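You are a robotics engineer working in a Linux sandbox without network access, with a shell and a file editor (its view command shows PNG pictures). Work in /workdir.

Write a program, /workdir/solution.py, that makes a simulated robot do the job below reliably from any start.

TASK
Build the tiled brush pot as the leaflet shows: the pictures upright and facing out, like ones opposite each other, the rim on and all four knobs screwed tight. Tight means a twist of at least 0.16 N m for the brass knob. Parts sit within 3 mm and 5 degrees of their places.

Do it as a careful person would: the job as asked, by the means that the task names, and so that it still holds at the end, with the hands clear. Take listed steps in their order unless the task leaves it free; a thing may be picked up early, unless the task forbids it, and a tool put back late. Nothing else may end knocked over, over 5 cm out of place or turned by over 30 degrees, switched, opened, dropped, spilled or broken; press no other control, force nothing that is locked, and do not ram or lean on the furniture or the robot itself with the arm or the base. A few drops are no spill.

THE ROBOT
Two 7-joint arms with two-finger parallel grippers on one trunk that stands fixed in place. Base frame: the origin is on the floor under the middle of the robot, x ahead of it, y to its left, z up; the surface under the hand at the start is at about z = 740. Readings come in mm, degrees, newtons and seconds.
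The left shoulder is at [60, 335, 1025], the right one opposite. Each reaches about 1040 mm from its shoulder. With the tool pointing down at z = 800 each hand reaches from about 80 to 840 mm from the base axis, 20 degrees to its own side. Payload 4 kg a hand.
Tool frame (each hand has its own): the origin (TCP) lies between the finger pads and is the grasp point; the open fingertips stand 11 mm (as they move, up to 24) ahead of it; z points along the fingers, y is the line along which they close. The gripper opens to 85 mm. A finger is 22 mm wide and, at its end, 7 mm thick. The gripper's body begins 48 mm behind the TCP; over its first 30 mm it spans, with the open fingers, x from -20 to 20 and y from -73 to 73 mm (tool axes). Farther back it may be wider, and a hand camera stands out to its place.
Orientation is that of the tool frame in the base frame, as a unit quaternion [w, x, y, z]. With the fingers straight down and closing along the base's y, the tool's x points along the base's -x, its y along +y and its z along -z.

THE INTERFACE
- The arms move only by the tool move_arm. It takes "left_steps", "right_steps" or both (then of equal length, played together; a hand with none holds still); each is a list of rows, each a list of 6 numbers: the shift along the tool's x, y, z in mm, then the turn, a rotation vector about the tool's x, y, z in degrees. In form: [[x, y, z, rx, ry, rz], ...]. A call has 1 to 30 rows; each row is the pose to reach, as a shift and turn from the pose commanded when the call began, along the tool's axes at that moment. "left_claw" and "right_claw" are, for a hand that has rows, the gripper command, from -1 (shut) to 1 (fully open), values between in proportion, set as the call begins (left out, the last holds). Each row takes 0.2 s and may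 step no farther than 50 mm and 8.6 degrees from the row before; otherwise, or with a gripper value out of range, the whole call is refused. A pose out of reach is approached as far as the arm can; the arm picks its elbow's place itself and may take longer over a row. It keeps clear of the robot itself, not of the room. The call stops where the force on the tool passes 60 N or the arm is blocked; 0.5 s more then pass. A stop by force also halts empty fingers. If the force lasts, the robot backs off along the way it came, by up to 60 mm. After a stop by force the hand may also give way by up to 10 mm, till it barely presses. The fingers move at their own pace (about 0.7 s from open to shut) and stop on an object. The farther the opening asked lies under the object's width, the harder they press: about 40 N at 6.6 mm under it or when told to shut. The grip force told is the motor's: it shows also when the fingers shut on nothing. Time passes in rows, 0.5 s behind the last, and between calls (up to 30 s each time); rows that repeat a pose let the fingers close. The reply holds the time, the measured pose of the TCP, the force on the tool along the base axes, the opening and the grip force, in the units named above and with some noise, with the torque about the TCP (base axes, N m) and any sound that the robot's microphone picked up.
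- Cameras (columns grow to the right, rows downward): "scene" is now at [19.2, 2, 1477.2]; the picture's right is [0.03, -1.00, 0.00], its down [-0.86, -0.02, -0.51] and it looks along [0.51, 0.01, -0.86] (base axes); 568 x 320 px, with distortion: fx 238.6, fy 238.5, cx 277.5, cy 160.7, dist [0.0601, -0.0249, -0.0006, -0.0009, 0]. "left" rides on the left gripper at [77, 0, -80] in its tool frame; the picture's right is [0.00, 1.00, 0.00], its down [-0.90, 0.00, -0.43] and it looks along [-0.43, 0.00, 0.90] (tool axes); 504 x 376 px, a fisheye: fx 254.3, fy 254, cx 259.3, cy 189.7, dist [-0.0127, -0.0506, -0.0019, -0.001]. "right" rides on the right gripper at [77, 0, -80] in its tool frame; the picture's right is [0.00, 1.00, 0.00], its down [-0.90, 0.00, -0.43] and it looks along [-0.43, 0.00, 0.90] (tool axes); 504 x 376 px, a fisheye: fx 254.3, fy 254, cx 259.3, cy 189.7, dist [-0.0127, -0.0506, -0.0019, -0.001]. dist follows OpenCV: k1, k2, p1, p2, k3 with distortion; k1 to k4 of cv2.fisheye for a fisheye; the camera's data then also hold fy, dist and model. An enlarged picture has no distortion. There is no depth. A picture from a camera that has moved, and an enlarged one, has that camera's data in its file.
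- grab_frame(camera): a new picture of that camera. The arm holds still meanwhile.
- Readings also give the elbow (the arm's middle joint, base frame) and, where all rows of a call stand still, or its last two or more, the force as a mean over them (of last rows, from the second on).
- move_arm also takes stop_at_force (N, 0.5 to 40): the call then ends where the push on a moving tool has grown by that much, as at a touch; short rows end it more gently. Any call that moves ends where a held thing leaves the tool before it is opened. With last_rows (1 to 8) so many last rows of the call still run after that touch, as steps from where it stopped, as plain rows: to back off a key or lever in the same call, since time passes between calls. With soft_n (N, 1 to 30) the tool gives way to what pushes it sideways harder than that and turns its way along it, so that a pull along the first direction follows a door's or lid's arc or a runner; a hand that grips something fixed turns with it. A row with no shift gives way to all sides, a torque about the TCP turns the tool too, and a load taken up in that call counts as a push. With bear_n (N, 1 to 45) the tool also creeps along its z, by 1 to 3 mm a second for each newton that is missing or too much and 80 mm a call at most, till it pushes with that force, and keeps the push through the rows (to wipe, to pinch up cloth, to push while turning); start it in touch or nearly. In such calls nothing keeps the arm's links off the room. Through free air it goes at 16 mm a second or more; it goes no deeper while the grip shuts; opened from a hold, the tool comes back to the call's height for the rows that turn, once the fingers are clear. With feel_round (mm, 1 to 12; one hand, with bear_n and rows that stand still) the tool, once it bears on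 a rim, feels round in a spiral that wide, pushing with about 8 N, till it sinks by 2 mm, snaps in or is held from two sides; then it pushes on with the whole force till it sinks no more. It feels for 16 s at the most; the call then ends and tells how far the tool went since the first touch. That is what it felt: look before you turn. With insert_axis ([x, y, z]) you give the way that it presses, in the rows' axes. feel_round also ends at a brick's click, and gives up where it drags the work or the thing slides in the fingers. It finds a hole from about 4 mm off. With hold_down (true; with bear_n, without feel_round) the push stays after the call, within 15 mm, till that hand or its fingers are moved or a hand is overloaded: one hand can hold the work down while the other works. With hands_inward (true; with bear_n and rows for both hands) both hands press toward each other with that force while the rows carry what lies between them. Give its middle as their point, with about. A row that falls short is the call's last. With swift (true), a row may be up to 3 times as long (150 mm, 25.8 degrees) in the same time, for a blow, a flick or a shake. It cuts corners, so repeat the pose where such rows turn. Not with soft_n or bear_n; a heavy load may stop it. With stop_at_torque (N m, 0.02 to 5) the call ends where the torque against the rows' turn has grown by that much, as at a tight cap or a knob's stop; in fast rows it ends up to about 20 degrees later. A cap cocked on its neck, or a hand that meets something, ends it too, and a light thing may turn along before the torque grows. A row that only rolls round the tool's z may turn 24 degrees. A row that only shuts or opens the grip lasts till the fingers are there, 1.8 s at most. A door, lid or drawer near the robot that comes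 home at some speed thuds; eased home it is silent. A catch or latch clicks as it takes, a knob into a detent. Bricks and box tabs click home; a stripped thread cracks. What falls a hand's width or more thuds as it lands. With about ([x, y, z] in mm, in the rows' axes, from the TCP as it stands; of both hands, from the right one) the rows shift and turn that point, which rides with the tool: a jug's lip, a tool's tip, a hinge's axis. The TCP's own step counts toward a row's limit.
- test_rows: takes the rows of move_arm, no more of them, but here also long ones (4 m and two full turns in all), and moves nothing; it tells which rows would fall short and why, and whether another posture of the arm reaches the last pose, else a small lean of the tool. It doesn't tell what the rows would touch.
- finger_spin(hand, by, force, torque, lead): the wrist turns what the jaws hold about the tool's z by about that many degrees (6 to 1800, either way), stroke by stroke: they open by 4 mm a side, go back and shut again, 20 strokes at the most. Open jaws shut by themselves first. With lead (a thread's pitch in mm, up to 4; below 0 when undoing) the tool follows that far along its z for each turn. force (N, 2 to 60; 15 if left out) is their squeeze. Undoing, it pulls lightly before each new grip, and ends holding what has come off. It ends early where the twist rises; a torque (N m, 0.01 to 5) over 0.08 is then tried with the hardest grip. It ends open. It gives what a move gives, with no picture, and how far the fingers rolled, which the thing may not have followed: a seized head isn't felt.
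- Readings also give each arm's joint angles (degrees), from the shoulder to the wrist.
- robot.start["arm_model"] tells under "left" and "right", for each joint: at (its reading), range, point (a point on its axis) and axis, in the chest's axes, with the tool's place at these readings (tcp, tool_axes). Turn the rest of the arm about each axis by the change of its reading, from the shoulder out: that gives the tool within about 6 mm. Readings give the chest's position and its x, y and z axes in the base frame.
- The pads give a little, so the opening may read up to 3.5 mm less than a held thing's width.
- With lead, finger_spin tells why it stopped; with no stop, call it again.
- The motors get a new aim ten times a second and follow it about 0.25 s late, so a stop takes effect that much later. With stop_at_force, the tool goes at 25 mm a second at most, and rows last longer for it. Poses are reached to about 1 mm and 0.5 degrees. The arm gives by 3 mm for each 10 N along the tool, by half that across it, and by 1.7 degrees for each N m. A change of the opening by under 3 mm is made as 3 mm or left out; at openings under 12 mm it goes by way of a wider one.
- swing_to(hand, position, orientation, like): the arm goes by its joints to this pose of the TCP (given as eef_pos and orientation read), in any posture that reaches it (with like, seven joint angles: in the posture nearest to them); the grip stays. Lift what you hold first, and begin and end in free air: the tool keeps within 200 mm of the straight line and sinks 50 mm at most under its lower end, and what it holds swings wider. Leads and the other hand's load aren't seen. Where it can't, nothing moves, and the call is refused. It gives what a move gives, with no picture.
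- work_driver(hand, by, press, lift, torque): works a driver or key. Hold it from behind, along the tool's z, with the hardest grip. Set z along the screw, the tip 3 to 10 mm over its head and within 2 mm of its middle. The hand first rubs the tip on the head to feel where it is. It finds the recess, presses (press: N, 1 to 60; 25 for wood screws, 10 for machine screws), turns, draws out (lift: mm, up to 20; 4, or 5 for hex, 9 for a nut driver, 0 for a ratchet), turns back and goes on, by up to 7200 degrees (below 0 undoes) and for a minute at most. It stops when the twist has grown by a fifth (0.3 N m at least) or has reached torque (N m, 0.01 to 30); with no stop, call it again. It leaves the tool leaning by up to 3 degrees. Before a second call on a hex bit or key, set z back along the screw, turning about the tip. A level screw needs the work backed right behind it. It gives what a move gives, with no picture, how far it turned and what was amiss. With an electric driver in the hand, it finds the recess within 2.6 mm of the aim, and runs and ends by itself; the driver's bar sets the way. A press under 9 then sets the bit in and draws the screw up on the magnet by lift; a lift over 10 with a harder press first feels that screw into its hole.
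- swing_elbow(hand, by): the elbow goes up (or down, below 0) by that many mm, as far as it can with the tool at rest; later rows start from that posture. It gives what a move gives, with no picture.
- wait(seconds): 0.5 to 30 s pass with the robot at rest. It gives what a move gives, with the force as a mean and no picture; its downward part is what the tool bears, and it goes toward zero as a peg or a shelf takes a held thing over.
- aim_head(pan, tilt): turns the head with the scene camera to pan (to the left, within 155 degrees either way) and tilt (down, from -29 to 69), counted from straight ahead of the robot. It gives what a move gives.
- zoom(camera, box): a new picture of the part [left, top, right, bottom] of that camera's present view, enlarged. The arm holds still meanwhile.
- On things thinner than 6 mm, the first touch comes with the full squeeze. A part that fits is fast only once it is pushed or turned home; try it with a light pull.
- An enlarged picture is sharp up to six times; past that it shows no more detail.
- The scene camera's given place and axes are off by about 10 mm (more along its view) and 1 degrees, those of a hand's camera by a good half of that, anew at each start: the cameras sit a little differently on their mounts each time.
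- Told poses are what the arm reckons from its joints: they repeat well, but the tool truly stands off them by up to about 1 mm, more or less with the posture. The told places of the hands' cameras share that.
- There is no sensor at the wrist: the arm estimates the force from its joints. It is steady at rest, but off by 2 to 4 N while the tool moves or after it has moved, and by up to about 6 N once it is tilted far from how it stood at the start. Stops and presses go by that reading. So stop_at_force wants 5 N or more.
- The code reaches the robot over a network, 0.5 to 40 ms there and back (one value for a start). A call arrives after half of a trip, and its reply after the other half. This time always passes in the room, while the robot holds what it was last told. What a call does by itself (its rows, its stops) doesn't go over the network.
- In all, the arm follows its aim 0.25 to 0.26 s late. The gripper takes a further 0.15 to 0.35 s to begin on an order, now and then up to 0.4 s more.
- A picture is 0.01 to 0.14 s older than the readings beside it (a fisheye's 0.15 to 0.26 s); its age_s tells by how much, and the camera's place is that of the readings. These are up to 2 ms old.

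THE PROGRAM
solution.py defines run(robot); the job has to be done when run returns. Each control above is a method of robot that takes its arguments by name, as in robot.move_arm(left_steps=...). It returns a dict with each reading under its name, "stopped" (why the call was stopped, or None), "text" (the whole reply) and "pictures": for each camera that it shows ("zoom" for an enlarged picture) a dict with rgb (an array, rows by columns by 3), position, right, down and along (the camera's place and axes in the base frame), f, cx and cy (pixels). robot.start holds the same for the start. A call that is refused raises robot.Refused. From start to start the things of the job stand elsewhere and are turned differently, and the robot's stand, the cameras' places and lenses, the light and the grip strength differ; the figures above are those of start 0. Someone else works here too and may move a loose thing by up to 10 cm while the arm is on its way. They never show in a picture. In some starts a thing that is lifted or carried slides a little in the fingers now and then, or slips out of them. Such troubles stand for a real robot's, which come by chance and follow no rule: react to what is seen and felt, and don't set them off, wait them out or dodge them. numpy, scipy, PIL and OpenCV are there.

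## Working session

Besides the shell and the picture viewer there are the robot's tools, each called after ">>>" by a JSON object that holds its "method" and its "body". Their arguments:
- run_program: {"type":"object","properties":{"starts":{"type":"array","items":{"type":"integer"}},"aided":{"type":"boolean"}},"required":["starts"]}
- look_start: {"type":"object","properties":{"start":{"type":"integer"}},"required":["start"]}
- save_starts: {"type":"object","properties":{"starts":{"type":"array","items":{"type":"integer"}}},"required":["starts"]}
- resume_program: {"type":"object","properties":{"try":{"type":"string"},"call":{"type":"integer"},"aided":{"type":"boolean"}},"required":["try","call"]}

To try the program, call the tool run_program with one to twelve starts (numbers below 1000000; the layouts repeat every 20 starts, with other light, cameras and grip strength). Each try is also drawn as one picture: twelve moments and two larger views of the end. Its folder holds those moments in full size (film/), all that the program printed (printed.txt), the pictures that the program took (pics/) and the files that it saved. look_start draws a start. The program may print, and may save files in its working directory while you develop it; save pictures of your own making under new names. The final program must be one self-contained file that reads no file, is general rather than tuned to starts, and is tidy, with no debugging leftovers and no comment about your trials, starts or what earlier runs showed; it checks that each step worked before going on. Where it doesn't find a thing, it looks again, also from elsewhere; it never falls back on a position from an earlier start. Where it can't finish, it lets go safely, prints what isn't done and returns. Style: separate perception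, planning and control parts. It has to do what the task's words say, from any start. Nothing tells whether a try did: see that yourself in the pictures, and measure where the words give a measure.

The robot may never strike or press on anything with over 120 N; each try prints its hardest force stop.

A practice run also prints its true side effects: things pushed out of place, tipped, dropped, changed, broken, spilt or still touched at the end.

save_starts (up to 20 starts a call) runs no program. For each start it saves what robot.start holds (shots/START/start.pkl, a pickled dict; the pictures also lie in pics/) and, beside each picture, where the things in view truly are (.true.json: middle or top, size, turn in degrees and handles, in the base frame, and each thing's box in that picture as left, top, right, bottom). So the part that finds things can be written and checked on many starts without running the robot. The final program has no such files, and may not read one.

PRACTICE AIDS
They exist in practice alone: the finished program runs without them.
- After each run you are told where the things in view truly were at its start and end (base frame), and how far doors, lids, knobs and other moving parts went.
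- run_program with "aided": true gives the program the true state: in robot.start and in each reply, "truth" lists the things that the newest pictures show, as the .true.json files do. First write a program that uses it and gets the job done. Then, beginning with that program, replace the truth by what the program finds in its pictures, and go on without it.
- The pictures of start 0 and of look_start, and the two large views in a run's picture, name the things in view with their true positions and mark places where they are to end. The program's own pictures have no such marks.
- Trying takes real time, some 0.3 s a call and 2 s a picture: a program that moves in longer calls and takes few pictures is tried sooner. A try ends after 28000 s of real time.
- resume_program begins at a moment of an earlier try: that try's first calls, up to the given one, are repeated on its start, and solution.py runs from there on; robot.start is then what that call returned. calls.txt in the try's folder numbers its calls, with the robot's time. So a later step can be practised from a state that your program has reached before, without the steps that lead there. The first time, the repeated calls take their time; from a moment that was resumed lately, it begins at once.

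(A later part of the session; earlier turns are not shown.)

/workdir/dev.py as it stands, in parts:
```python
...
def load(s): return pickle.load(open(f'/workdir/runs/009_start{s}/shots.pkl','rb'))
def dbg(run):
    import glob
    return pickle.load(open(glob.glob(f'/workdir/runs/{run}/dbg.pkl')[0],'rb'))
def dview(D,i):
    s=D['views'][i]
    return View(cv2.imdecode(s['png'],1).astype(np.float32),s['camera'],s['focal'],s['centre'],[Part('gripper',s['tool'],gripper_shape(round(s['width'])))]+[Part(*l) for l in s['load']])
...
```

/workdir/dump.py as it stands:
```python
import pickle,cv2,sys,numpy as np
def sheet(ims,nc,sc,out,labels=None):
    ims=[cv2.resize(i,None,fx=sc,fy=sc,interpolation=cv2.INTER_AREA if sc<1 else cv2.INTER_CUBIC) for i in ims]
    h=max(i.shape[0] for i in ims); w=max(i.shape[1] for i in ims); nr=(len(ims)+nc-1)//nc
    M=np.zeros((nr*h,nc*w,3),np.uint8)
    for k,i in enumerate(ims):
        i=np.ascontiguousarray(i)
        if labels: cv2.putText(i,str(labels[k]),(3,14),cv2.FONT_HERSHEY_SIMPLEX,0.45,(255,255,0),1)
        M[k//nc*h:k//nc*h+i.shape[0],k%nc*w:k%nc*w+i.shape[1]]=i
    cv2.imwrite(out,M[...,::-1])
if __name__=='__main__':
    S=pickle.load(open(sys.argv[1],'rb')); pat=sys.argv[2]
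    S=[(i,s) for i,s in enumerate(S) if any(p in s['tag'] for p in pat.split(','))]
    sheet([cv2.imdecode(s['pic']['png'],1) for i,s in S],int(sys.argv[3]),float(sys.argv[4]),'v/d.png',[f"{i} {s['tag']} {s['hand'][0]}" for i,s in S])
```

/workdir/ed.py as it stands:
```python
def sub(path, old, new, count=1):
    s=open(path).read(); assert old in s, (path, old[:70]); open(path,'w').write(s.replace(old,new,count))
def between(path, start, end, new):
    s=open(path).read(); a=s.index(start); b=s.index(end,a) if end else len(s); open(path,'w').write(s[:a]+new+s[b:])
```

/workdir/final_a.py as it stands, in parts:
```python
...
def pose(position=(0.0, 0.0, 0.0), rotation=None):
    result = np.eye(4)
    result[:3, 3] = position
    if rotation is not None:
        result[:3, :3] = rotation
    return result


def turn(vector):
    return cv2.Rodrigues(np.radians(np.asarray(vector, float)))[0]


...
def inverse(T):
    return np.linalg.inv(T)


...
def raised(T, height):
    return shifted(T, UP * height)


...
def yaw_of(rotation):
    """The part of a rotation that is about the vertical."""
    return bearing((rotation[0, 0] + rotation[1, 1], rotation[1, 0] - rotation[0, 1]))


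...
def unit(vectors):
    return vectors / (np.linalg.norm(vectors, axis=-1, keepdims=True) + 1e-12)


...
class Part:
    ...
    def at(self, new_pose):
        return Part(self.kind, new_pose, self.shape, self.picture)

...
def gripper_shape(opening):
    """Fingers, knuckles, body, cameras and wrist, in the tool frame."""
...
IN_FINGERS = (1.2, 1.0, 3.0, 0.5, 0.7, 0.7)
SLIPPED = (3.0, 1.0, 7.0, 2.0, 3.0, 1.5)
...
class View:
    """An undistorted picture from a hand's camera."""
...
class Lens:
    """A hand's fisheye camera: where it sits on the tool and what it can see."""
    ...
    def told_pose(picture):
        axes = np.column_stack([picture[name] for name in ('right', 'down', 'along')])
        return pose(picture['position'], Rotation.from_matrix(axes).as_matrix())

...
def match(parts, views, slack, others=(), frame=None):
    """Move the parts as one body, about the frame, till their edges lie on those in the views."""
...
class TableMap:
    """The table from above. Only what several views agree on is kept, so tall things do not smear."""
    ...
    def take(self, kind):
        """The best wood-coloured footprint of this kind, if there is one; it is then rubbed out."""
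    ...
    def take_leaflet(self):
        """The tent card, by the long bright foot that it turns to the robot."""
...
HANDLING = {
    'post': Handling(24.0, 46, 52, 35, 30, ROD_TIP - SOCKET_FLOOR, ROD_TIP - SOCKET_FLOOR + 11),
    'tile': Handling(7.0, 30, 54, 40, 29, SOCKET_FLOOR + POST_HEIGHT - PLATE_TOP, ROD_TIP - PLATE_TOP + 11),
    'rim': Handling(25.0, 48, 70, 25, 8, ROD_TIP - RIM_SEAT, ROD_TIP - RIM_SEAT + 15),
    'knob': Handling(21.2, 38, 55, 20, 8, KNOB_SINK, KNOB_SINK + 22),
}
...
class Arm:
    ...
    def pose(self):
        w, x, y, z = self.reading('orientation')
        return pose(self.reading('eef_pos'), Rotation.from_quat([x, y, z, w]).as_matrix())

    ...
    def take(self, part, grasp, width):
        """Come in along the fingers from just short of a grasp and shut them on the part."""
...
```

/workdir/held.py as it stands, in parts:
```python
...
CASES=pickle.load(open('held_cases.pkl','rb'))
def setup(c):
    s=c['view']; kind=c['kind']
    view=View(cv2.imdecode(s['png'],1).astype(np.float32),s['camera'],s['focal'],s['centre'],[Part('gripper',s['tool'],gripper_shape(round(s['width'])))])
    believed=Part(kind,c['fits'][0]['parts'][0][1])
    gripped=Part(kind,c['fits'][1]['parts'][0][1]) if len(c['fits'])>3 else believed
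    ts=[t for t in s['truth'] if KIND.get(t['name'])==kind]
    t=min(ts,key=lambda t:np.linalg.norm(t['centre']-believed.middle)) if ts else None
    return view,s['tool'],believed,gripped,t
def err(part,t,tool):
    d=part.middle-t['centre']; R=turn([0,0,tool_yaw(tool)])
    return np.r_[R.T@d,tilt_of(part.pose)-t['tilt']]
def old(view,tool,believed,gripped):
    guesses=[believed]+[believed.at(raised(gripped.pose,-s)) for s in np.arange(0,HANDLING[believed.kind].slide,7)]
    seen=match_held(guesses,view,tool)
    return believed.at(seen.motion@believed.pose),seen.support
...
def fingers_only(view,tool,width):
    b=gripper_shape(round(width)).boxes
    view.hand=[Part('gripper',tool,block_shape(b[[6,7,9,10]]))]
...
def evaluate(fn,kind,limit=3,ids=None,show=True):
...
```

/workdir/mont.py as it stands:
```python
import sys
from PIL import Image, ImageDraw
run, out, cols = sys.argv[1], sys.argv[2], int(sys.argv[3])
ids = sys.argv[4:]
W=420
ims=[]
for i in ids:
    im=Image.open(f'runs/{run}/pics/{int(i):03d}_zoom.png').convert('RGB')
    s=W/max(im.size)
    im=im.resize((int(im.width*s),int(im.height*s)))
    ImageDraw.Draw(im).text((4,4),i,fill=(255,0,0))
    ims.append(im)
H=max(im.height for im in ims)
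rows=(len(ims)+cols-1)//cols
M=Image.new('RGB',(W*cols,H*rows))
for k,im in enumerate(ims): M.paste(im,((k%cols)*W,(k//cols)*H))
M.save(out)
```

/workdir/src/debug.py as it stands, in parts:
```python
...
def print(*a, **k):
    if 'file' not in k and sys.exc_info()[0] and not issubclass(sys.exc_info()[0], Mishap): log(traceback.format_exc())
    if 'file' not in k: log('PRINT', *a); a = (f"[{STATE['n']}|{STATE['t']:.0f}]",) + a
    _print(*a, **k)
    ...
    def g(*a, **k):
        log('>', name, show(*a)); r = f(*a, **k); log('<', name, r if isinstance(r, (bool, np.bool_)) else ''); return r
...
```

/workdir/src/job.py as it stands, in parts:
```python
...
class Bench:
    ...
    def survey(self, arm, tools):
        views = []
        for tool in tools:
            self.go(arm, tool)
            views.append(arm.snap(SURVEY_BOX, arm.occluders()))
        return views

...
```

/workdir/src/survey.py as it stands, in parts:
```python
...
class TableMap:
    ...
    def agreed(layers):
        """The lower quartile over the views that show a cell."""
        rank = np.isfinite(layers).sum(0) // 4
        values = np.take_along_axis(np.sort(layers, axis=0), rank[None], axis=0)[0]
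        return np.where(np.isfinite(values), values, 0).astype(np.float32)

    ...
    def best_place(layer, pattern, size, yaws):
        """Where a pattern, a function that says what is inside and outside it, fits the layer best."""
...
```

View /tmp/m.png

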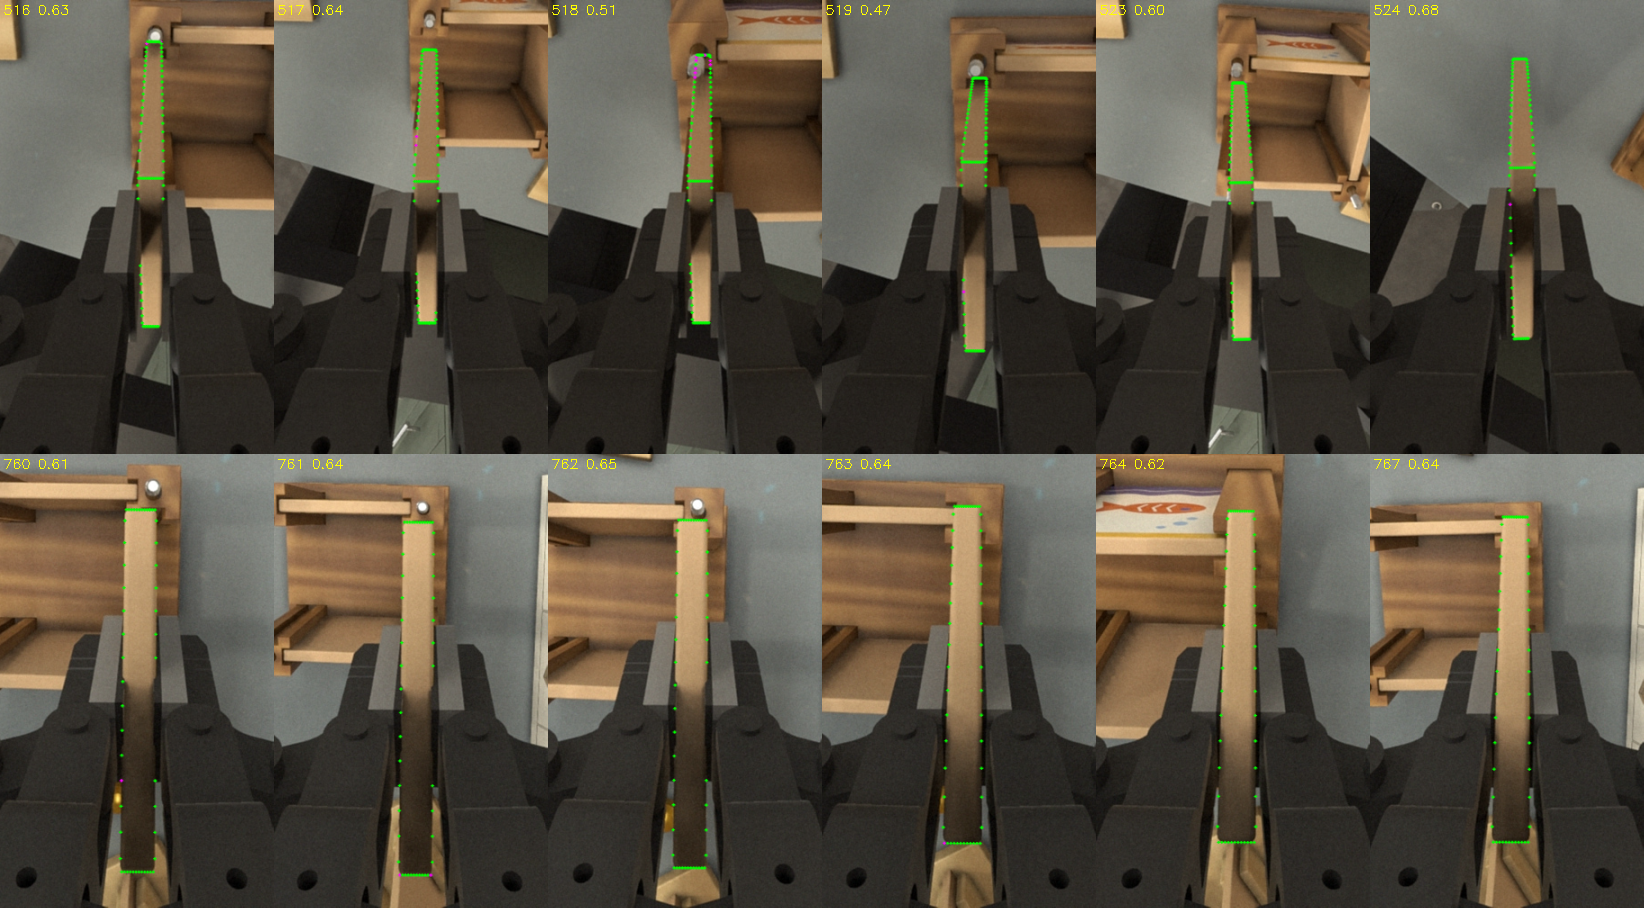

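```bash
cd /workdir && cat > t49.py <<'EOF'
from held import *
def near(guess,slack,view,tool):
    m=match([guess],[view],slack,frame=tool); return guess.at(m.motion@guess.pose),m.support
def stage1(view,tool,b,g):
    ms=[near(g.at(raised(g.pose,-s)),IN_FINGERS,view,tool) for s in np.arange(0,30,5)]
    return max(ms[:1]+[(p,s-0.06) for p,s in ms[1:]],key=lambda m:m[1])
def v3(view,tool,b,g,c):
    fingers_only(view,tool,c['view']['width'])
    one=stage1(view,tool,b,g)
    gs=[g.at(raised(tool@pose(rotation=turn([0,a,0]))@inverse(tool)@g.pose,-s)) for a in range(-40,41,8) for s in (0,11,22)]
    two=max((near(q,SLIPPED,view,tool) for q in gs),key=lambda m:m[1])
    two=max([two,near(two[0],SLIPPED,view,tool)],key=lambda m:m[1])
    view_t=[t for t in c['view']['truth']]
    t=setup(c)[4]
    np.set_printoptions(precision=1)
    if two[1]>one[1]+0.03: print(c['run'],c['vi'],f'{one[1]:.2f} {two[1]:.2f}',err(one[0],t,tool),err(two[0],t,tool),flush=True)
    return two if two[1]>one[1]+0.08 else one
ids=[i for i,c in enumerate(CASES) if c['kind']=='tile' and c['run']>='024' and c['view']['tool'][2,3]>930]
print(len(ids))
evaluate(v3,'tile',ids=ids)
EOF
time python t49.py
```

```text
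88
024_start25 64 0.58 0.62 [-0.1 -1.3  0.7  0.6] [-0.7 -1.3  1.   0.5]
027_start46 54 0.45 0.52 [ 1.4 -0.9  0.8  0.4] [ 1.4 -1.   0.8  0.3]
027_start49 65 0.35 0.54 [-6.7  0.3  5.7 -9. ] [-3.  -0.   2.  -3.8]
027_start49 67 0.48 0.56 [-8.2  0.9  5.3 -2.9] [-8.1  0.9  5.2 -3. ]
027_start49 68 0.27 0.63 [-6.4  0.5  4.   0.5] [ 8.1  1.8 10.3 36.7]
027_start49 69 0.31 0.56 [-9.8  0.2  8.8  1.2] [-0.6  0.7  9.7 14.8]
027_start49 73 0.24 0.51 [-10.2   0.2   6.8   4.8] [-4.9  0.   3.4  4.5]
029_start62 64 0.65 0.68 [0.6 0.6 0.7 0.1] [1.1 0.5 0.5 0.7]
040_start76 79 0.37 0.68 [-10.7   1.4   1.6  -7.7] [-0.2  2.3 -0.1  0.8]
040_start76 81 0.44 0.67 [-10.6   1.7   2.1 -15.3] [-1.9  1.5  0.9 -2.8]
040_start76 82 0.45 0.68 [-10.7   1.    3.1   0.1] [-1.8  0.5  0.6 -1.4]
040_start76 83 0.31 0.65 [-13.9  -0.3 -14.7 -34.6] [-0.6  1.8 -1.3 -2.4]
040_start76 84 0.30 0.59 [-12.5  -0.6 -18.1 -39.1] [ -5.9   0.4 -10.4 -15.9]
029_start65 58 0.36 0.40 [-0.4 -0.1 -0.4 -0.7] [27.1 -0.2 -3.  39.5]
040_start76 85 0.27 0.61 [-11.9   0.5 -12.8 -38.8] [ -7.1   1.  -10.1 -16.6]
040_start76 86 0.32 0.61 [-13.9   0.5 -16.2 -37.3] [ -6.2   1.4  -9.8 -15.3]
040_start76 87 0.29 0.58 [-13.7   0.3 -17.4 -35.5] [ -7.3   0.8  -9.8 -15.9]
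88 rms(clipped) [1.44, 0.92, 1.42, 1.39] bad 9 cpu 3.1996208733068188
516 027_start49 65 7 [ -3.2  -0.1  23.8 -10.1] [-3.  -0.   2.  -3.8] 0.54 17
517 027_start49 67 5 [-8.5  0.8 23.8 -1.3] [-8.1  0.9  5.2 -3. ] 0.56 6
518 027_start49 68 5 [-8.5  0.5 23.1  0.4] [ 8.1  1.8 10.3 36.7] 0.63 5
519 027_start49 69 7 [-12.7  -0.3  23.1   1.5] [-0.6  0.7  9.7 14.8] 0.56 6
523 027_start49 73 5 [-13.2   1.5  22.    3.2] [-4.9  0.   3.4  4.5] 0.51 2
764 040_start76 84 12 [-11.3  -0.6 -12.  -38.5] [ -5.9   0.4 -10.4 -15.9] 0.59 42
765 040_start76 85 14 [-12.4   0.3 -10.9 -39.1] [ -7.1   1.  -10.1 -16.6] 0.61 40
766 040_start76 86 14 [-11.5   0.2 -11.6 -37.6] [ -6.2   1.4  -9.8 -15.3] 0.61 39
767 040_start76 87 17 [-12.4   0.1 -11.  -35.6] [ -7.3   0.8  -9.8 -15.9] 0.58 37
real	2m23.076s
user	4m42.199s
sys	0m1.288s
```

```bash
cd /workdir && for i in 347 352 364; do cat runs/039_start76/pics/${i}_zoom.json | cut -c1-150; echo; done; cat src/strays.py | sed -n 1,252p | grep -n "^def \|^class " ; python mont.py 039_start76 /tmp/m.png 4 352 364 367 370 471 473 475 477
```

```text
{"position": [549.1, 143.7, 1087.0], "right": [1.0, -0.0027, 0.0075], "down": [-0.0037, -0.9914, 0.1313], "along": [0.007, -0.1314, -0.9913], "f": 476

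{"position": [662.7, 4.6, 970.8], "right": [0.9995, -0.0319, 0.006], "down": [-0.0325, -0.9871, 0.157], "along": [0.0009, -0.1571, -0.9876], "f": 477.

{"position": [748.9, -111.8, 1019.4], "right": [0.2589, -0.9659, -0.0023], "down": [-0.8714, -0.2346, 0.4309], "along": [-0.4167, -0.1095, -0.9024], "

13:class Sketch:
57:def unexplained_edges(sketches, known):
77:def boxes_on(edge, size):
88:def guess_boxes(kind, views, known):
116:def brass_in(view):
123:def guess_knobs(views, known):
152:def guess_strays(kind, views, known):
157:def still_there(parts, views, known):
163:def guess_seated(kind, places, base, views, known):
171:def fitted(part, views, slack, others):
177:def best_fit(parts, views, slack, others):
181:def turned_about_middle(part, vector):
186:def recognise_post(guess, views, others):
193:def yellow_stripe(tile, views, others):
207:def recognise_tile(guess, views, others):
218:def recognise_rim(guess, views, others):
223:def bore_evidence(knob, views, others):
232:def recognise_knob(guess, views, others):
245:def recognise(guess, views, others):
```

View /tmp/m.png

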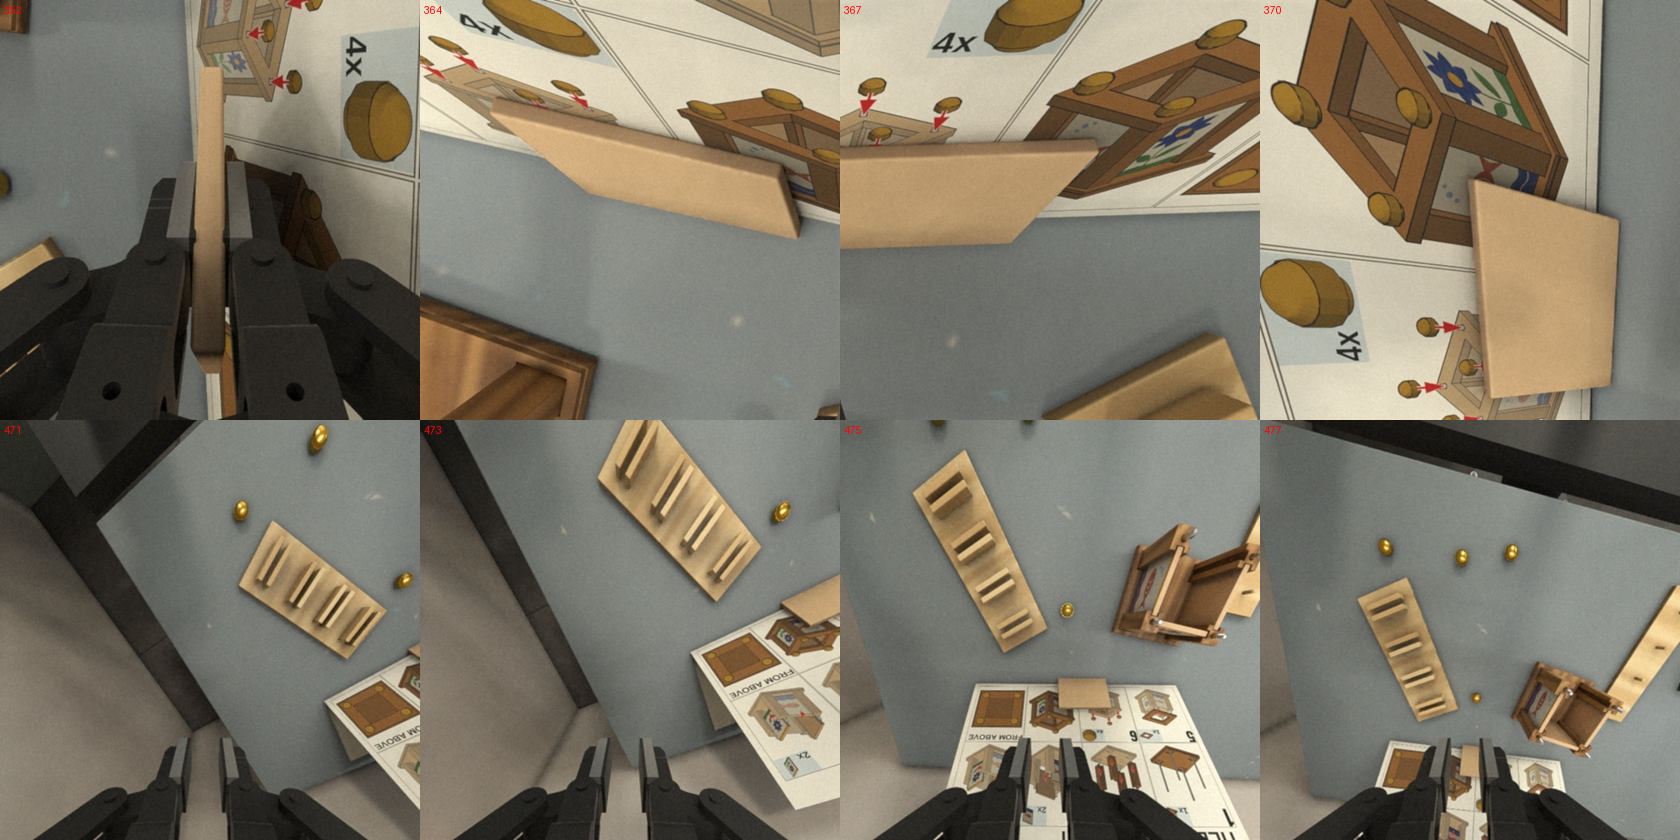

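```bash
cd /workdir && sed -n 1,125p src/survey.py; cat > t50.py <<'EOF'
from dev import *
import glob
np.set_printoptions(precision=0)
for p in sorted(glob.glob('runs/*/dbg.pkl')):
    if p<'runs/024': continue
    D=pickle.load(open(p,'rb')); seen=[]
    for f in D['fits']:
        for k,T in f['others']:
            if k=='leaflet':
                v=np.r_[T[:2,3],yaw_of(T)].round()
                if not seen or np.abs(seen[-1]-v).max()>3: seen.append(v)
    print(p[5:16],*seen)
EOF
python t50.py
```

```text
# ======================================================================================
# Perception, 2: finding things on the table
# ======================================================================================

CELL = 2.0
MAP_X, MAP_Y = np.meshgrid(np.arange(200, 940, CELL), np.arange(-700, 700, CELL), indexing='ij')

# A footprint: its half sizes, those of its window, and the turn after which it looks the same
FOOTPRINTS = {
    'base': ((64, 64), None, 90), 'rim': ((60, 60), (35, 35), 90), 'knob': ((7, 7), None, 1),
    'stand': ((35, 125), None, 180), 'rack': ((47.5, 125), None, 180),
}


class TableMap:
    """The table from above. Only what several views agree on is kept, so tall things do not smear."""

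    def __init__(self, views, others=()):
        cells = np.dstack([MAP_X, MAP_Y, np.full(MAP_X.shape, TABLE_Z + 8)])
        warmth, light = zip(*(self.layers(view, cells, others) for view in views))
        self.warmth = self.agreed(warmth)
        self.wood = np.clip((self.warmth - 0.15) / 0.2, 0, 1)
        self.paper = np.clip((self.agreed(light) - 0.1) / 0.2, 0, 1)

    @staticmethod
    def layers(view, cells, others):
        """How much redder and how much lighter than the bare table each cell looks."""
        coarse = cells[::5, ::5]
        shown = view.shows(coarse.reshape(-1, 3), others).reshape(coarse.shape[:2])
        shown = ndimage.binary_erosion(shown, border_value=1).repeat(5, 0).repeat(5, 1)
        colour = np.log(view.sample(cells) + 4)
        warmth, light = colour[..., 0] - colour[..., 2], colour.mean(2)
        middle = shown & (MAP_X > 340) & (MAP_X < 700) & (np.abs(MAP_Y) < 480)
        if not middle.any():
            return np.full(shown.shape, np.inf), np.full(shown.shape, np.inf)
        warmth -= np.percentile(warmth[middle], 35)
        light -= np.median(light[middle & (np.abs(warmth) < 0.08)])
        return np.where(shown, warmth, np.inf), np.where(shown, light, np.inf)

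    @staticmethod
    def agreed(layers):
        """The lower quartile over the views that show a cell."""
        rank = np.isfinite(layers).sum(0) // 4
        values = np.take_along_axis(np.sort(layers, axis=0), rank[None], axis=0)[0]
        return np.where(np.isfinite(values), values, 0).astype(np.float32)

    @staticmethod
    def best_place(layer, pattern, size, yaws):
        """Where a pattern, a function that says what is inside and outside it, fits the layer best."""
        steps = np.arange(-size, size + 1, CELL)
        x, y = np.meshgrid(steps, steps, indexing='ij')
        best = (-np.inf, None)
        for yaw in yaws:
            cos, sin = np.cos(np.radians(yaw)), np.sin(np.radians(yaw))
            inside, outside = pattern(cos * x + sin * y, cos * y - sin * x)
            kernel = (inside / inside.sum() - outside / outside.sum()).astype(np.float32)
            scores = cv2.filter2D(layer, -1, kernel, borderType=cv2.BORDER_CONSTANT)
            cell = np.unravel_index(np.argmax(scores), scores.shape)
            if scores[cell] > best[0]:
                best = (scores[cell], upright(MAP_X[cell], MAP_Y[cell], TABLE_Z, yaw))
        return best

    def take(self, kind):
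        """The best wood-coloured footprint of this kind, if there is one; it is then rubbed out."""
        (half_x, half_y), window, period = FOOTPRINTS[kind]
        gap = 9 if kind == 'knob' else 2

        def pattern(x, y):
            beyond = np.maximum(np.abs(x) - half_x, np.abs(y) - half_y)
            hollow = (np.abs(x) < window[0]) & (np.abs(y) < window[1]) if window else np.zeros(x.shape, bool)
            return (beyond < 0) & ~hollow, ((beyond > gap) & (beyond < gap + 10)) | hollow

        size = 2 * round(np.hypot(half_x + gap + 10, half_y + gap + 10) / 2)
        score, place = self.best_place(self.wood, pattern, size, np.arange(0, period, 3))
        return self.rub_out(Part(kind, place), 5) if score > 0.55 else None

    def take_knobs(self, count):
        knobs = []
        for _ in range(count + 4):
            knob = self.take('knob')
            if knob is None or len(knobs) == count:
                break
            if self.warmth[np.hypot(MAP_X - knob.pose[0, 3], MAP_Y - knob.pose[1, 3]) < 8].mean() > 0.5:
                knobs.append(knob)
        return knobs

    def take_leaflet(self):
        """The tent card, by the long bright foot that it turns to the robot."""
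        def pattern(x, y):
            span = np.abs(y) < 210
            beside = (np.abs(y) > 214) & (np.abs(y) < 240) & (x > 0) & (x < 30)
            return span & (x > 0) & (x < 30), (span & (x < -4) & (x > -24)) | beside

        score, place = self.best_place(np.maximum(self.paper, self.wood), pattern, 244, np.arange(-30, 31, 2))
        return self.rub_out(Part('leaflet', place), 8) if score > 0.5 else None

    def without(self, parts):
        for part in parts:
            self.rub_out(part, 5)
        return self

    def rub_out(self, part, margin):
        low, high = part.shape.boxes[:, 0].min(0) - margin, part.shape.boxes[:, 1].max(0) + margin
        cells = transform(inverse(part.pose), np.dstack([MAP_X, MAP_Y, np.full(MAP_X.shape, TABLE_Z + 8)]))
        covered = np.all((cells > low) & (cells < high), axis=2)
        self.wood[covered] = self.paper[covered] = 0
        return part


def picture_on(tile, views, others):
    """Which picture the views show on the tile's -y face: a red fish, a blue flower or none."""
    x, z = np.meshgrid(np.linspace(-26, 26, 27), np.linspace(48, 84, 19))
    points = transform(tile.pose, np.dstack([x, np.full(x.shape, -3.6), z]))
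    colours = []
    for view in views:
        if unit(view.eye - tile.middle) @ tile.pose[:3, 1] < -0.12:
            colours.append(view.sample(points).reshape(-1, 3)[view.shows(points.reshape(-1, 3), others)])
    if sum(map(len, colours)) < 200:
        return None
    colours = np.log(np.concatenate(colours) + 4)
    red, green, blue = (colours - np.median(colours - colours.mean(1, keepdims=True), axis=0)).T
    fish, flower = np.mean(red - green > 0.22), np.mean(blue - red > 0.22)
    if max(fish, flower) < 0.08:
024_start21 [ 678. -132.   -2.] [ 674. -136.   -4.]
024_start22 [714.   8.  -2.]
024_start23 [804.  76.  -6.]
024_start24 [808. -28.   6.]
024_start25 [712. -28.   6.]
024_start33 [796.  38.  -4.] [798.  44.  -4.] [798.  48.  -4.]
024_start35 [740.  -4.  -6.]
024_start36
025_start21
026_start21
027_start40 [734. 114.   8.] [736. 110.   8.]
027_start43 [808.  76.  -8.] [804.  70.  -8.] [806.  80.  -8.] [804.  72.  -8.] [806.  78.  -8.]
027_start46 [736. -68.   0.] [736. -64.   0.] [736. -68.   0.] [736. -64.   0.] [736. -68.   0.]
027_start49 [ 728. -192.   -8.] [ 728. -188.   -8.] [ 726. -192.  -10.] [ 728. -188.   -8.]
028_start41 [ 674. -138.   -4.] [ 674. -116.   -4.]
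028_start45 [710. -28.   6.] [712. -32.   6.] [712. -28.   6.] [712. -32.   6.] [712. -28.   6.]
028_start50 [710.   6.   0.]
028_start56 [652. -40.   4.]
029_start60 [734. 120.   8.]
029_start61 [ 678. -124.   -6.]
029_start62 [718.   2.  -2.] [716.   6.   0.]
029_start63
029_start64 [810. -24.   6.]
029_start65 [712. -36.   6.] [710. -28.   8.]
030_start65
031_start65
032_start65
033_start65
034_start65
036_start68
037_start24 [808. -28.   6.] [812. -32.   6.] [810. -26.   6.]
037_start32 [806.  36.  -4.] [800.  32.  -4.]
037_start39 [ 778. -140.    4.] [ 786. -134.    4.]
037_start68 [804.  -4.  -2.] [788.  -6.  -2.]
040_start76 [650. -36.   2.]
```

```bash
cd /workdir && cat > sur.py <<'EOF'
from dev import *
import glob
from PIL import Image
MOUNT=pose((77,0,-80),np.c_[[0,1,0],unit(np.array([-0.9,0,-0.43])),unit(np.array([-0.43,0,0.9]))])
def survey_views(run):
    """the first 8 zooms of a run, uncalibrated"""
    out=[]
    for p in sorted(glob.glob(f'runs/{run}/pics/*_zoom.json'))[:8]:
        j=json.load(open(p)); cam=Lens.told_pose(j); im=np.array(Image.open(p[:-4]+'png').convert('RGB')).astype(np.float32)
        out.append(View(im,cam,j['f'],np.array([j['cx'],j['cy']]),[Part('gripper',cam@inverse(MOUNT),gripper_shape(85))]))
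    return out
RUNS=[p.split('/')[1] for p in sorted(glob.glob('runs/*/pics/000_scene.png')) if p[5:8] in ('024','027','029','035','037','038','039') and len(glob.glob(p[:-13]+'*_zoom.json'))>8]
EOF
cat > t51.py <<'EOF'
from sur import *
from multiprocessing import Pool
def one(run):
    V=survey_views(run); T=TableMap(V)
    for k in ('base','stand','rack','rim'): T.take(k)
    sc=[]
    bp=T.best_place
    T.best_place=lambda *a:(sc.append(bp(*a)) or sc[-1])
    layer=np.maximum(T.paper,T.wood).copy()
    T.take_leaflet()
    return run,sc[0][0],np.r_[sc[0][1][:2,3],yaw_of(sc[0][1])],layer
with Pool(2) as P: R=P.map(one,RUNS)
R.sort(key=lambda r:r[1])
for r in R: print(r[0],round(float(r[1]),2),r[2].round())
sheet([np.repeat((r[3][::-1,::-1]*255).astype(np.uint8)[...,None],3,2) for r in R[:9]],3,0.75,'/tmp/m.png',[r[0] for r in R[:9]])
EOF
time python t51.py
```

```text
039_start76 0.35 [656. -36.   2.]
038_start71 0.41 [722. -10. -10.]
039_start77 0.45 [548. 654.  -2.]
038_start75 0.47 [750.  -6.  -8.]
037_start24 0.57 [808. -28.   6.]
039_start84 0.58 [816. -26.   4.]
037_start32 0.58 [806.  36.  -4.]
038_start73 0.6 [800.  50.  -4.]
038_start72 0.61 [802.  26.  -4.]
039_start79 0.64 [ 786. -136.    4.]
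038_start88 0.64 [792.  -6.  -2.]
037_start68 0.65 [804.  -4.  -2.]
037_start39 0.66 [ 778. -140.    4.]
039_start78 0.71 [756. 198.  -8.]
038_start74 0.71 [720. -18.   0.]
039_start82 0.77 [716.   6.  -2.]
real	0m24.282s
user	0m45.533s
sys	0m1.023s
```

View /tmp/m.png

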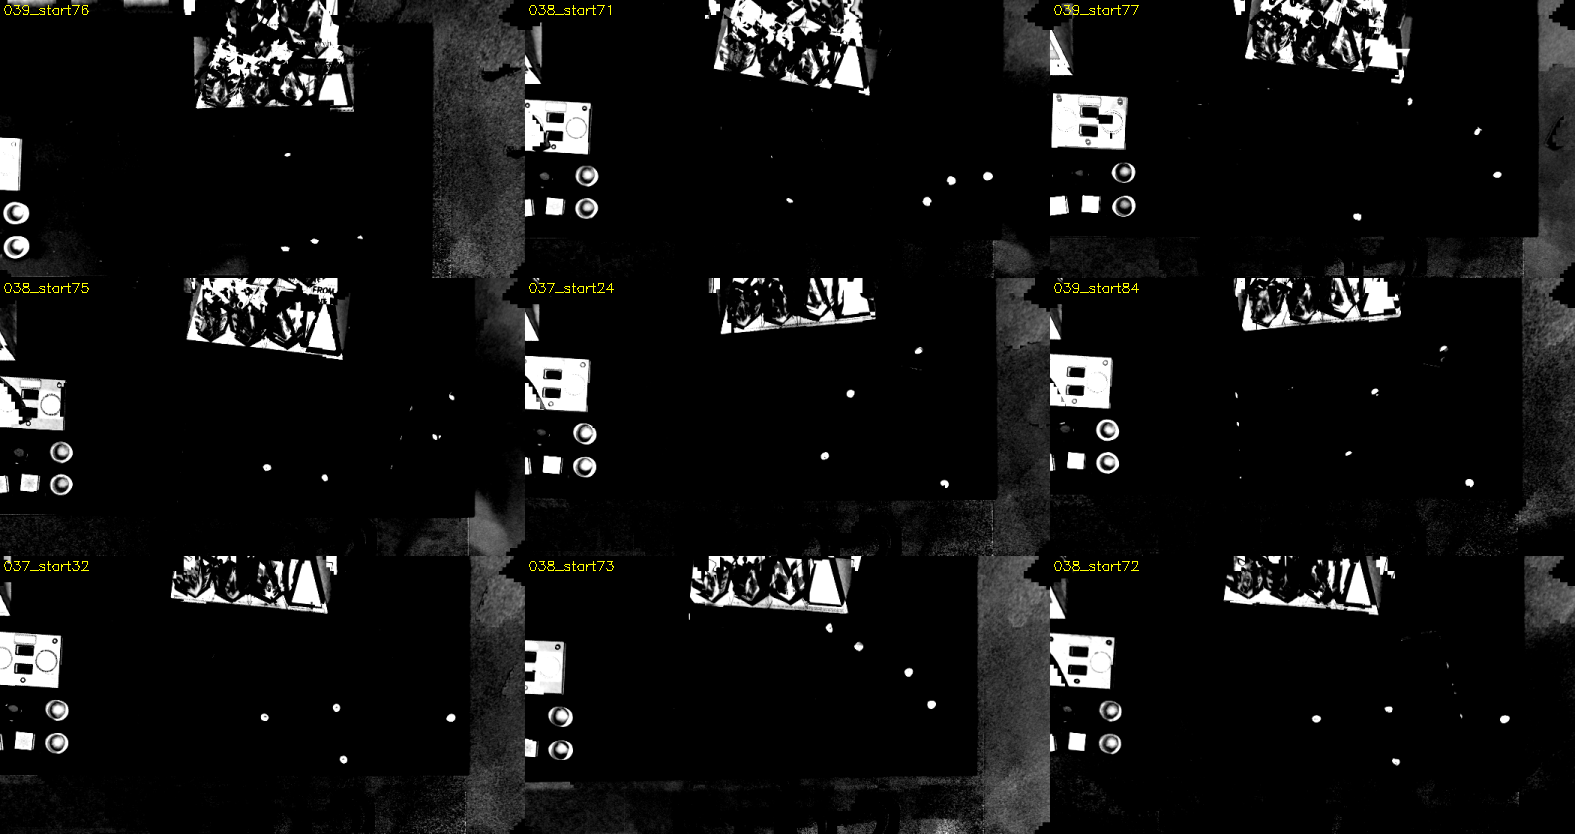

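```bash
cd /workdir && grep -n "paper" src/*.py | grep -v exp; python - <<'EOF'
from ed import sub
sub('src/survey.py',"        self.paper = np.clip((self.agreed(light) - 0.1) / 0.2, 0, 1)\n","        self.paper = np.clip((self.agreed(np.maximum(np.add(light, 0.05), warmth)) - 0.15) / 0.2, 0, 1)  # blank or printed\n")
sub('src/survey.py',"self.best_place(np.maximum(self.paper, self.wood), pattern, 244","self.best_place(self.paper, pattern, 244")
EOF
cat > t51.py <<'EOF'
from sur import *
from multiprocessing import Pool
DB=[p.split('/')[1] for p in sorted(glob.glob('runs/*/dbg.pkl')) if p[5:8] in ('024','027','029','016')]
def one(run):
    if run in DB: D=dbg(run); V=[dview(D,i) for i in range(8)]
    else: V=survey_views(run)
    T=TableMap(V)
    for k in ('base','stand','rack','rim'): T.take(k)
    sc=[]
    bp=T.best_place
    T.best_place=lambda *a:(sc.append(bp(*a)) or sc[-1])
    layer=T.paper.copy()
    T.take_leaflet(); T.take_leaflet()
    return run,sc[0][0],np.r_[sc[0][1][:2,3],yaw_of(sc[0][1])],layer,sc[1][0],sc[1][1][:2,3]
with Pool(2) as P: R=P.map(one,RUNS+DB)
R.sort(key=lambda r:r[1])
for r in R: print(r[0],round(float(r[1]),2),r[2].round(),'next',round(float(r[4]),2),r[5])
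sheet([np.repeat((r[3][::-1,::-1]*255).astype(np.uint8)[...,None],3,2) for r in R[:9]],3,0.75,'/tmp/m.png',[r[0] for r in R[:9]])
EOF
time python t51.py
```

```text
src/survey.py:25:        self.paper = np.clip((self.agreed(light) - 0.1) / 0.2, 0, 1)
src/survey.py:96:        score, place = self.best_place(np.maximum(self.paper, self.wood), pattern, 244, np.arange(-30, 31, 2))
src/survey.py:108:        self.wood[covered] = self.paper[covered] = 0
024_start21 0.67 [ 678. -138.   -2.] next 0.42 [482. 472.]
016_start21 0.68 [ 678. -136.   -2.] next 0.42 [482. 484.]
039_start77 0.76 [760. -32.  -6.] next 0.45 [542. 486.]
016_start36 0.76 [652. -38.   2.] next 0.19 [ 200. -514.]
024_start36 0.76 [652. -38.   2.] next 0.19 [ 200. -496.]
037_start32 0.78 [806.  34.  -4.] next 0.37 [588. 550.]
016_start32 0.78 [802.  32.  -4.] next 0.37 [588. 490.]
039_start76 0.79 [656. -34.   0.] next 0.18 [910. 464.]
037_start39 0.79 [ 780. -152.    4.] next 0.44 [586. 472.]
037_start24 0.79 [810. -30.   6.] next 0.38 [584. 556.]
038_start73 0.79 [800.  50.  -4.] next 0.23 [ 204. -508.]
038_start72 0.79 [804.  28.  -4.] next 0.35 [588. 524.]
039_start84 0.8 [818. -26.   6.] next 0.37 [596. 490.]
038_start71 0.81 [722. -12. -10.] next 0.33 [536. 650.]
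027_start43 0.81 [806.  72.  -8.] next 0.23 [586. 532.]
016_start24 0.82 [812. -26.   6.] next 0.38 [584. 568.]
024_start24 0.82 [812. -26.   6.] next 0.38 [586. 622.]
029_start65 0.83 [712. -30.   6.] next 0.44 [544. 684.]
016_start23 0.83 [806.  74.  -8.] next 0.26 [586. 490.]
024_start23 0.83 [804.  72.  -8.] next 0.26 [586. 490.]
038_start75 0.83 [752.  -8.  -6.] next 0.34 [540. 650.]
039_start79 0.84 [ 786. -136.    4.] next 0.41 [584. 466.]
037_start68 0.84 [804.  -6.  -2.] next 0.33 [590. 490.]
038_start88 0.85 [794.  -2.  -2.] next 0.33 [586. 490.]
029_start61 0.85 [ 674. -136.   -4.] next 0.44 [490. 690.]
029_start64 0.85 [812. -26.   6.] next 0.38 [580. 538.]
027_start49 0.86 [ 730. -188.   -8.] next 0.44 [590. 680.]
039_start78 0.86 [758. 198.  -8.] next 0.38 [ 204. -478.]
016_start33 0.87 [800.  44.  -4.] next 0.27 [584. 490.]
024_start33 0.87 [800.  46.  -4.] next 0.27 [584. 490.]
016_start34 0.87 [716. -22.   0.] next 0.25 [528. 490.]
027_start40 0.87 [736. 112.   8.] next 0.32 [ 204. -512.]
024_start25 0.88 [712. -26.   6.] next 0.45 [540. 684.]
016_start25 0.88 [712. -26.   6.] next 0.45 [544. 686.]
029_start63 0.88 [808.  74.  -8.] next 0.27 [584. 490.]
016_start37 0.89 [742. -32.  -6.] next 0.45 [540. 694.]
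039_start82 0.89 [716.   4.  -2.] next 0.28 [ 204. -510.]
016_start35 0.89 [744.  -6.  -8.] next 0.38 [532. 556.]
024_start22 0.89 [718.   8.   0.] next 0.27 [484. 532.]
029_start60 0.9 [736. 116.   8.] next 0.26 [534. 490.]
024_start35 0.9 [744.  -4.  -8.] next 0.38 [530. 536.]
016_start22 0.9 [716.   6.   0.] next 0.27 [484. 544.]
027_start46 0.92 [736. -66.   0.] next 0.22 [ 204. -506.]
029_start62 0.93 [716.   6.   0.] next 0.27 [484. 532.]
038_start74 0.94 [722. -18.   0.] next 0.26 [536. 500.]
016_start20 0.94 [738. 110.   8.] next 0.29 [ 200. -506.]
real	1m14.060s
user	2m18.633s
sys	0m1.937s
```

View /tmp/m.png

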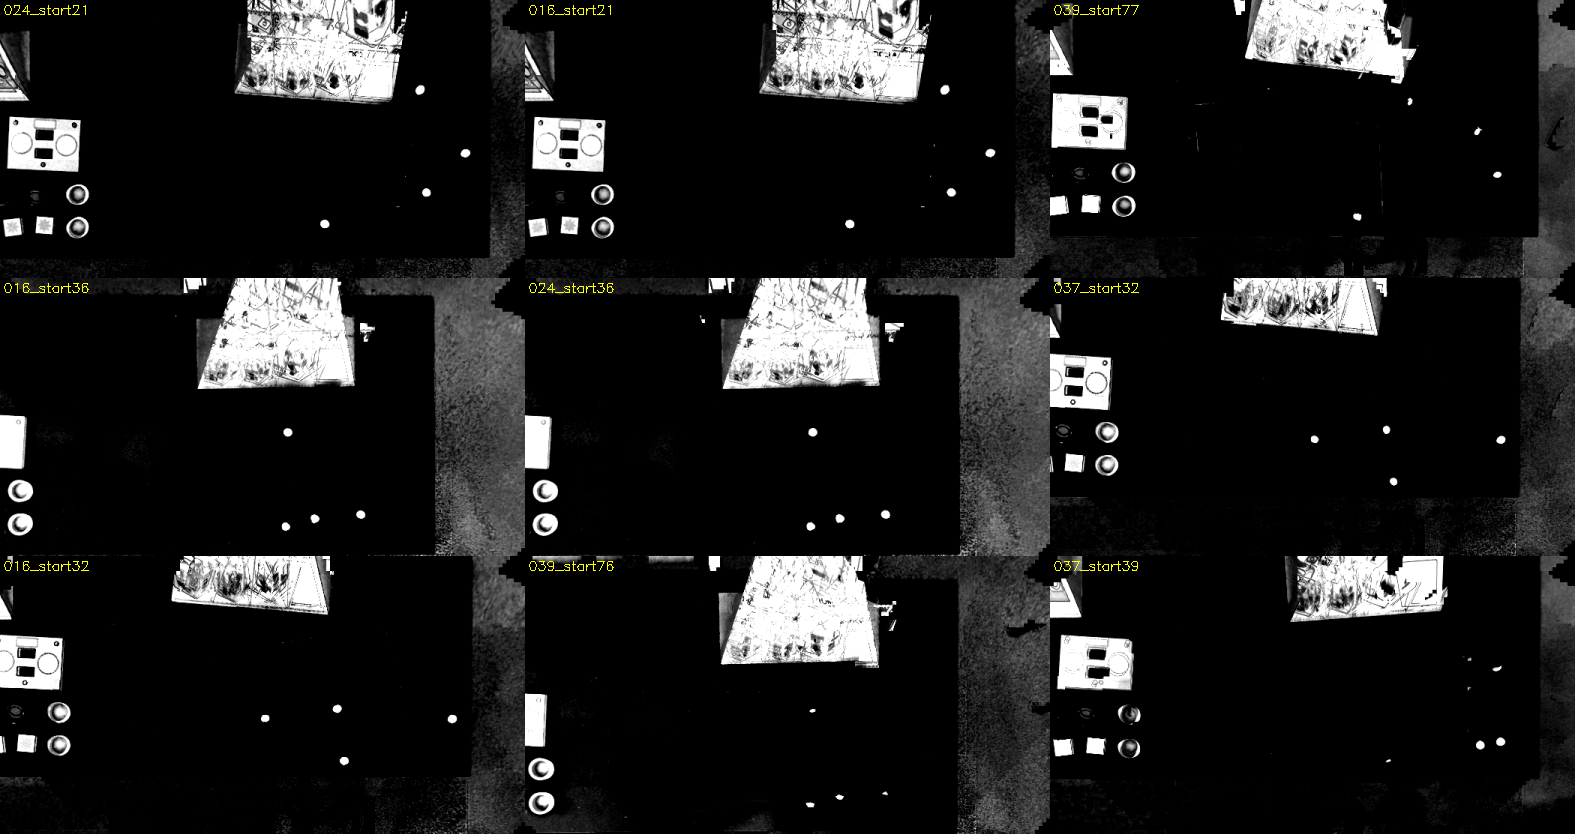

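```bash
cd /workdir && cat > t52.py <<'EOF'
from held import *
def near(guess,slack,view,tool):
    m=match([guess],[view],slack,frame=tool); return guess.at(m.motion@guess.pose),m.support
def v0(view,tool,b,g,c): return old(view,tool,b,g)
def v2(view,tool,b,g,c):
    fingers_only(view,tool,c['view']['width'])
    ms=[near(g.at(raised(g.pose,-s)),IN_FINGERS,view,tool) for s in np.arange(0,HANDLING[g.kind].slide+1,4)]
    return max([near(b,IN_FINGERS,view,tool)]+[(p,s-0.06) for p,s in ms],key=lambda m:m[1])
for kind in ('post','rim','knob'):
    for f in (v0,v2): print(kind,f.__name__); evaluate(f,kind,2.6)
EOF
time python t52.py
```

```text
post v0
236 rms(clipped) [0.7, 0.63, 0.46, 0.31] bad 0 cpu 0.8710327324237286
post v2
236 rms(clipped) [0.7, 0.64, 0.48, 0.41] bad 1 cpu 1.144659626088983
426 026_start21 40 60 [ 0.8 -0.1  1.4 -7.7] [-1.1 -1.7  1.7 -7.1] 0.28 8
rim v0
40 rms(clipped) [0.69, 0.69, 0.44, 0.28] bad 0 cpu 0.6839329548
rim v2
40 rms(clipped) [0.69, 0.69, 0.44, 0.28] bad 0 cpu 0.77302207605
knob v0
163 rms(clipped) [0.85, 0.85, 0.42, 0.61] bad 2 cpu 0.3769773290920246
395 024_start35 100 0 [-0.3  1.   1.   0. ] [0.  2.6 0.1 0.2] 0.46 0
548 028_start45 78 30 [ 0.4  0.4  0.1 -0.4] [-0.5 -0.5  0.8 -2.8] 0.59 3
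knob v2
163 rms(clipped) [0.86, 0.85, 0.53, 0.57] bad 3 cpu 0.3522829024785276
225 016_start37 98 0 [-0.1 -0.1 -0.2 -0.8] [-1.9 -0.6 -8.1 -0.1] 0.09 1
395 024_start35 100 0 [-0.3  1.   1.   0. ] [0.  2.6 0.1 0.2] 0.46 0
548 028_start45 78 30 [ 0.4  0.4  0.1 -0.4] [-0.5 -0.5  0.8 -2.8] 0.59 3
real	5m32.188s
user	10m39.632s
sys	0m18.799s
```

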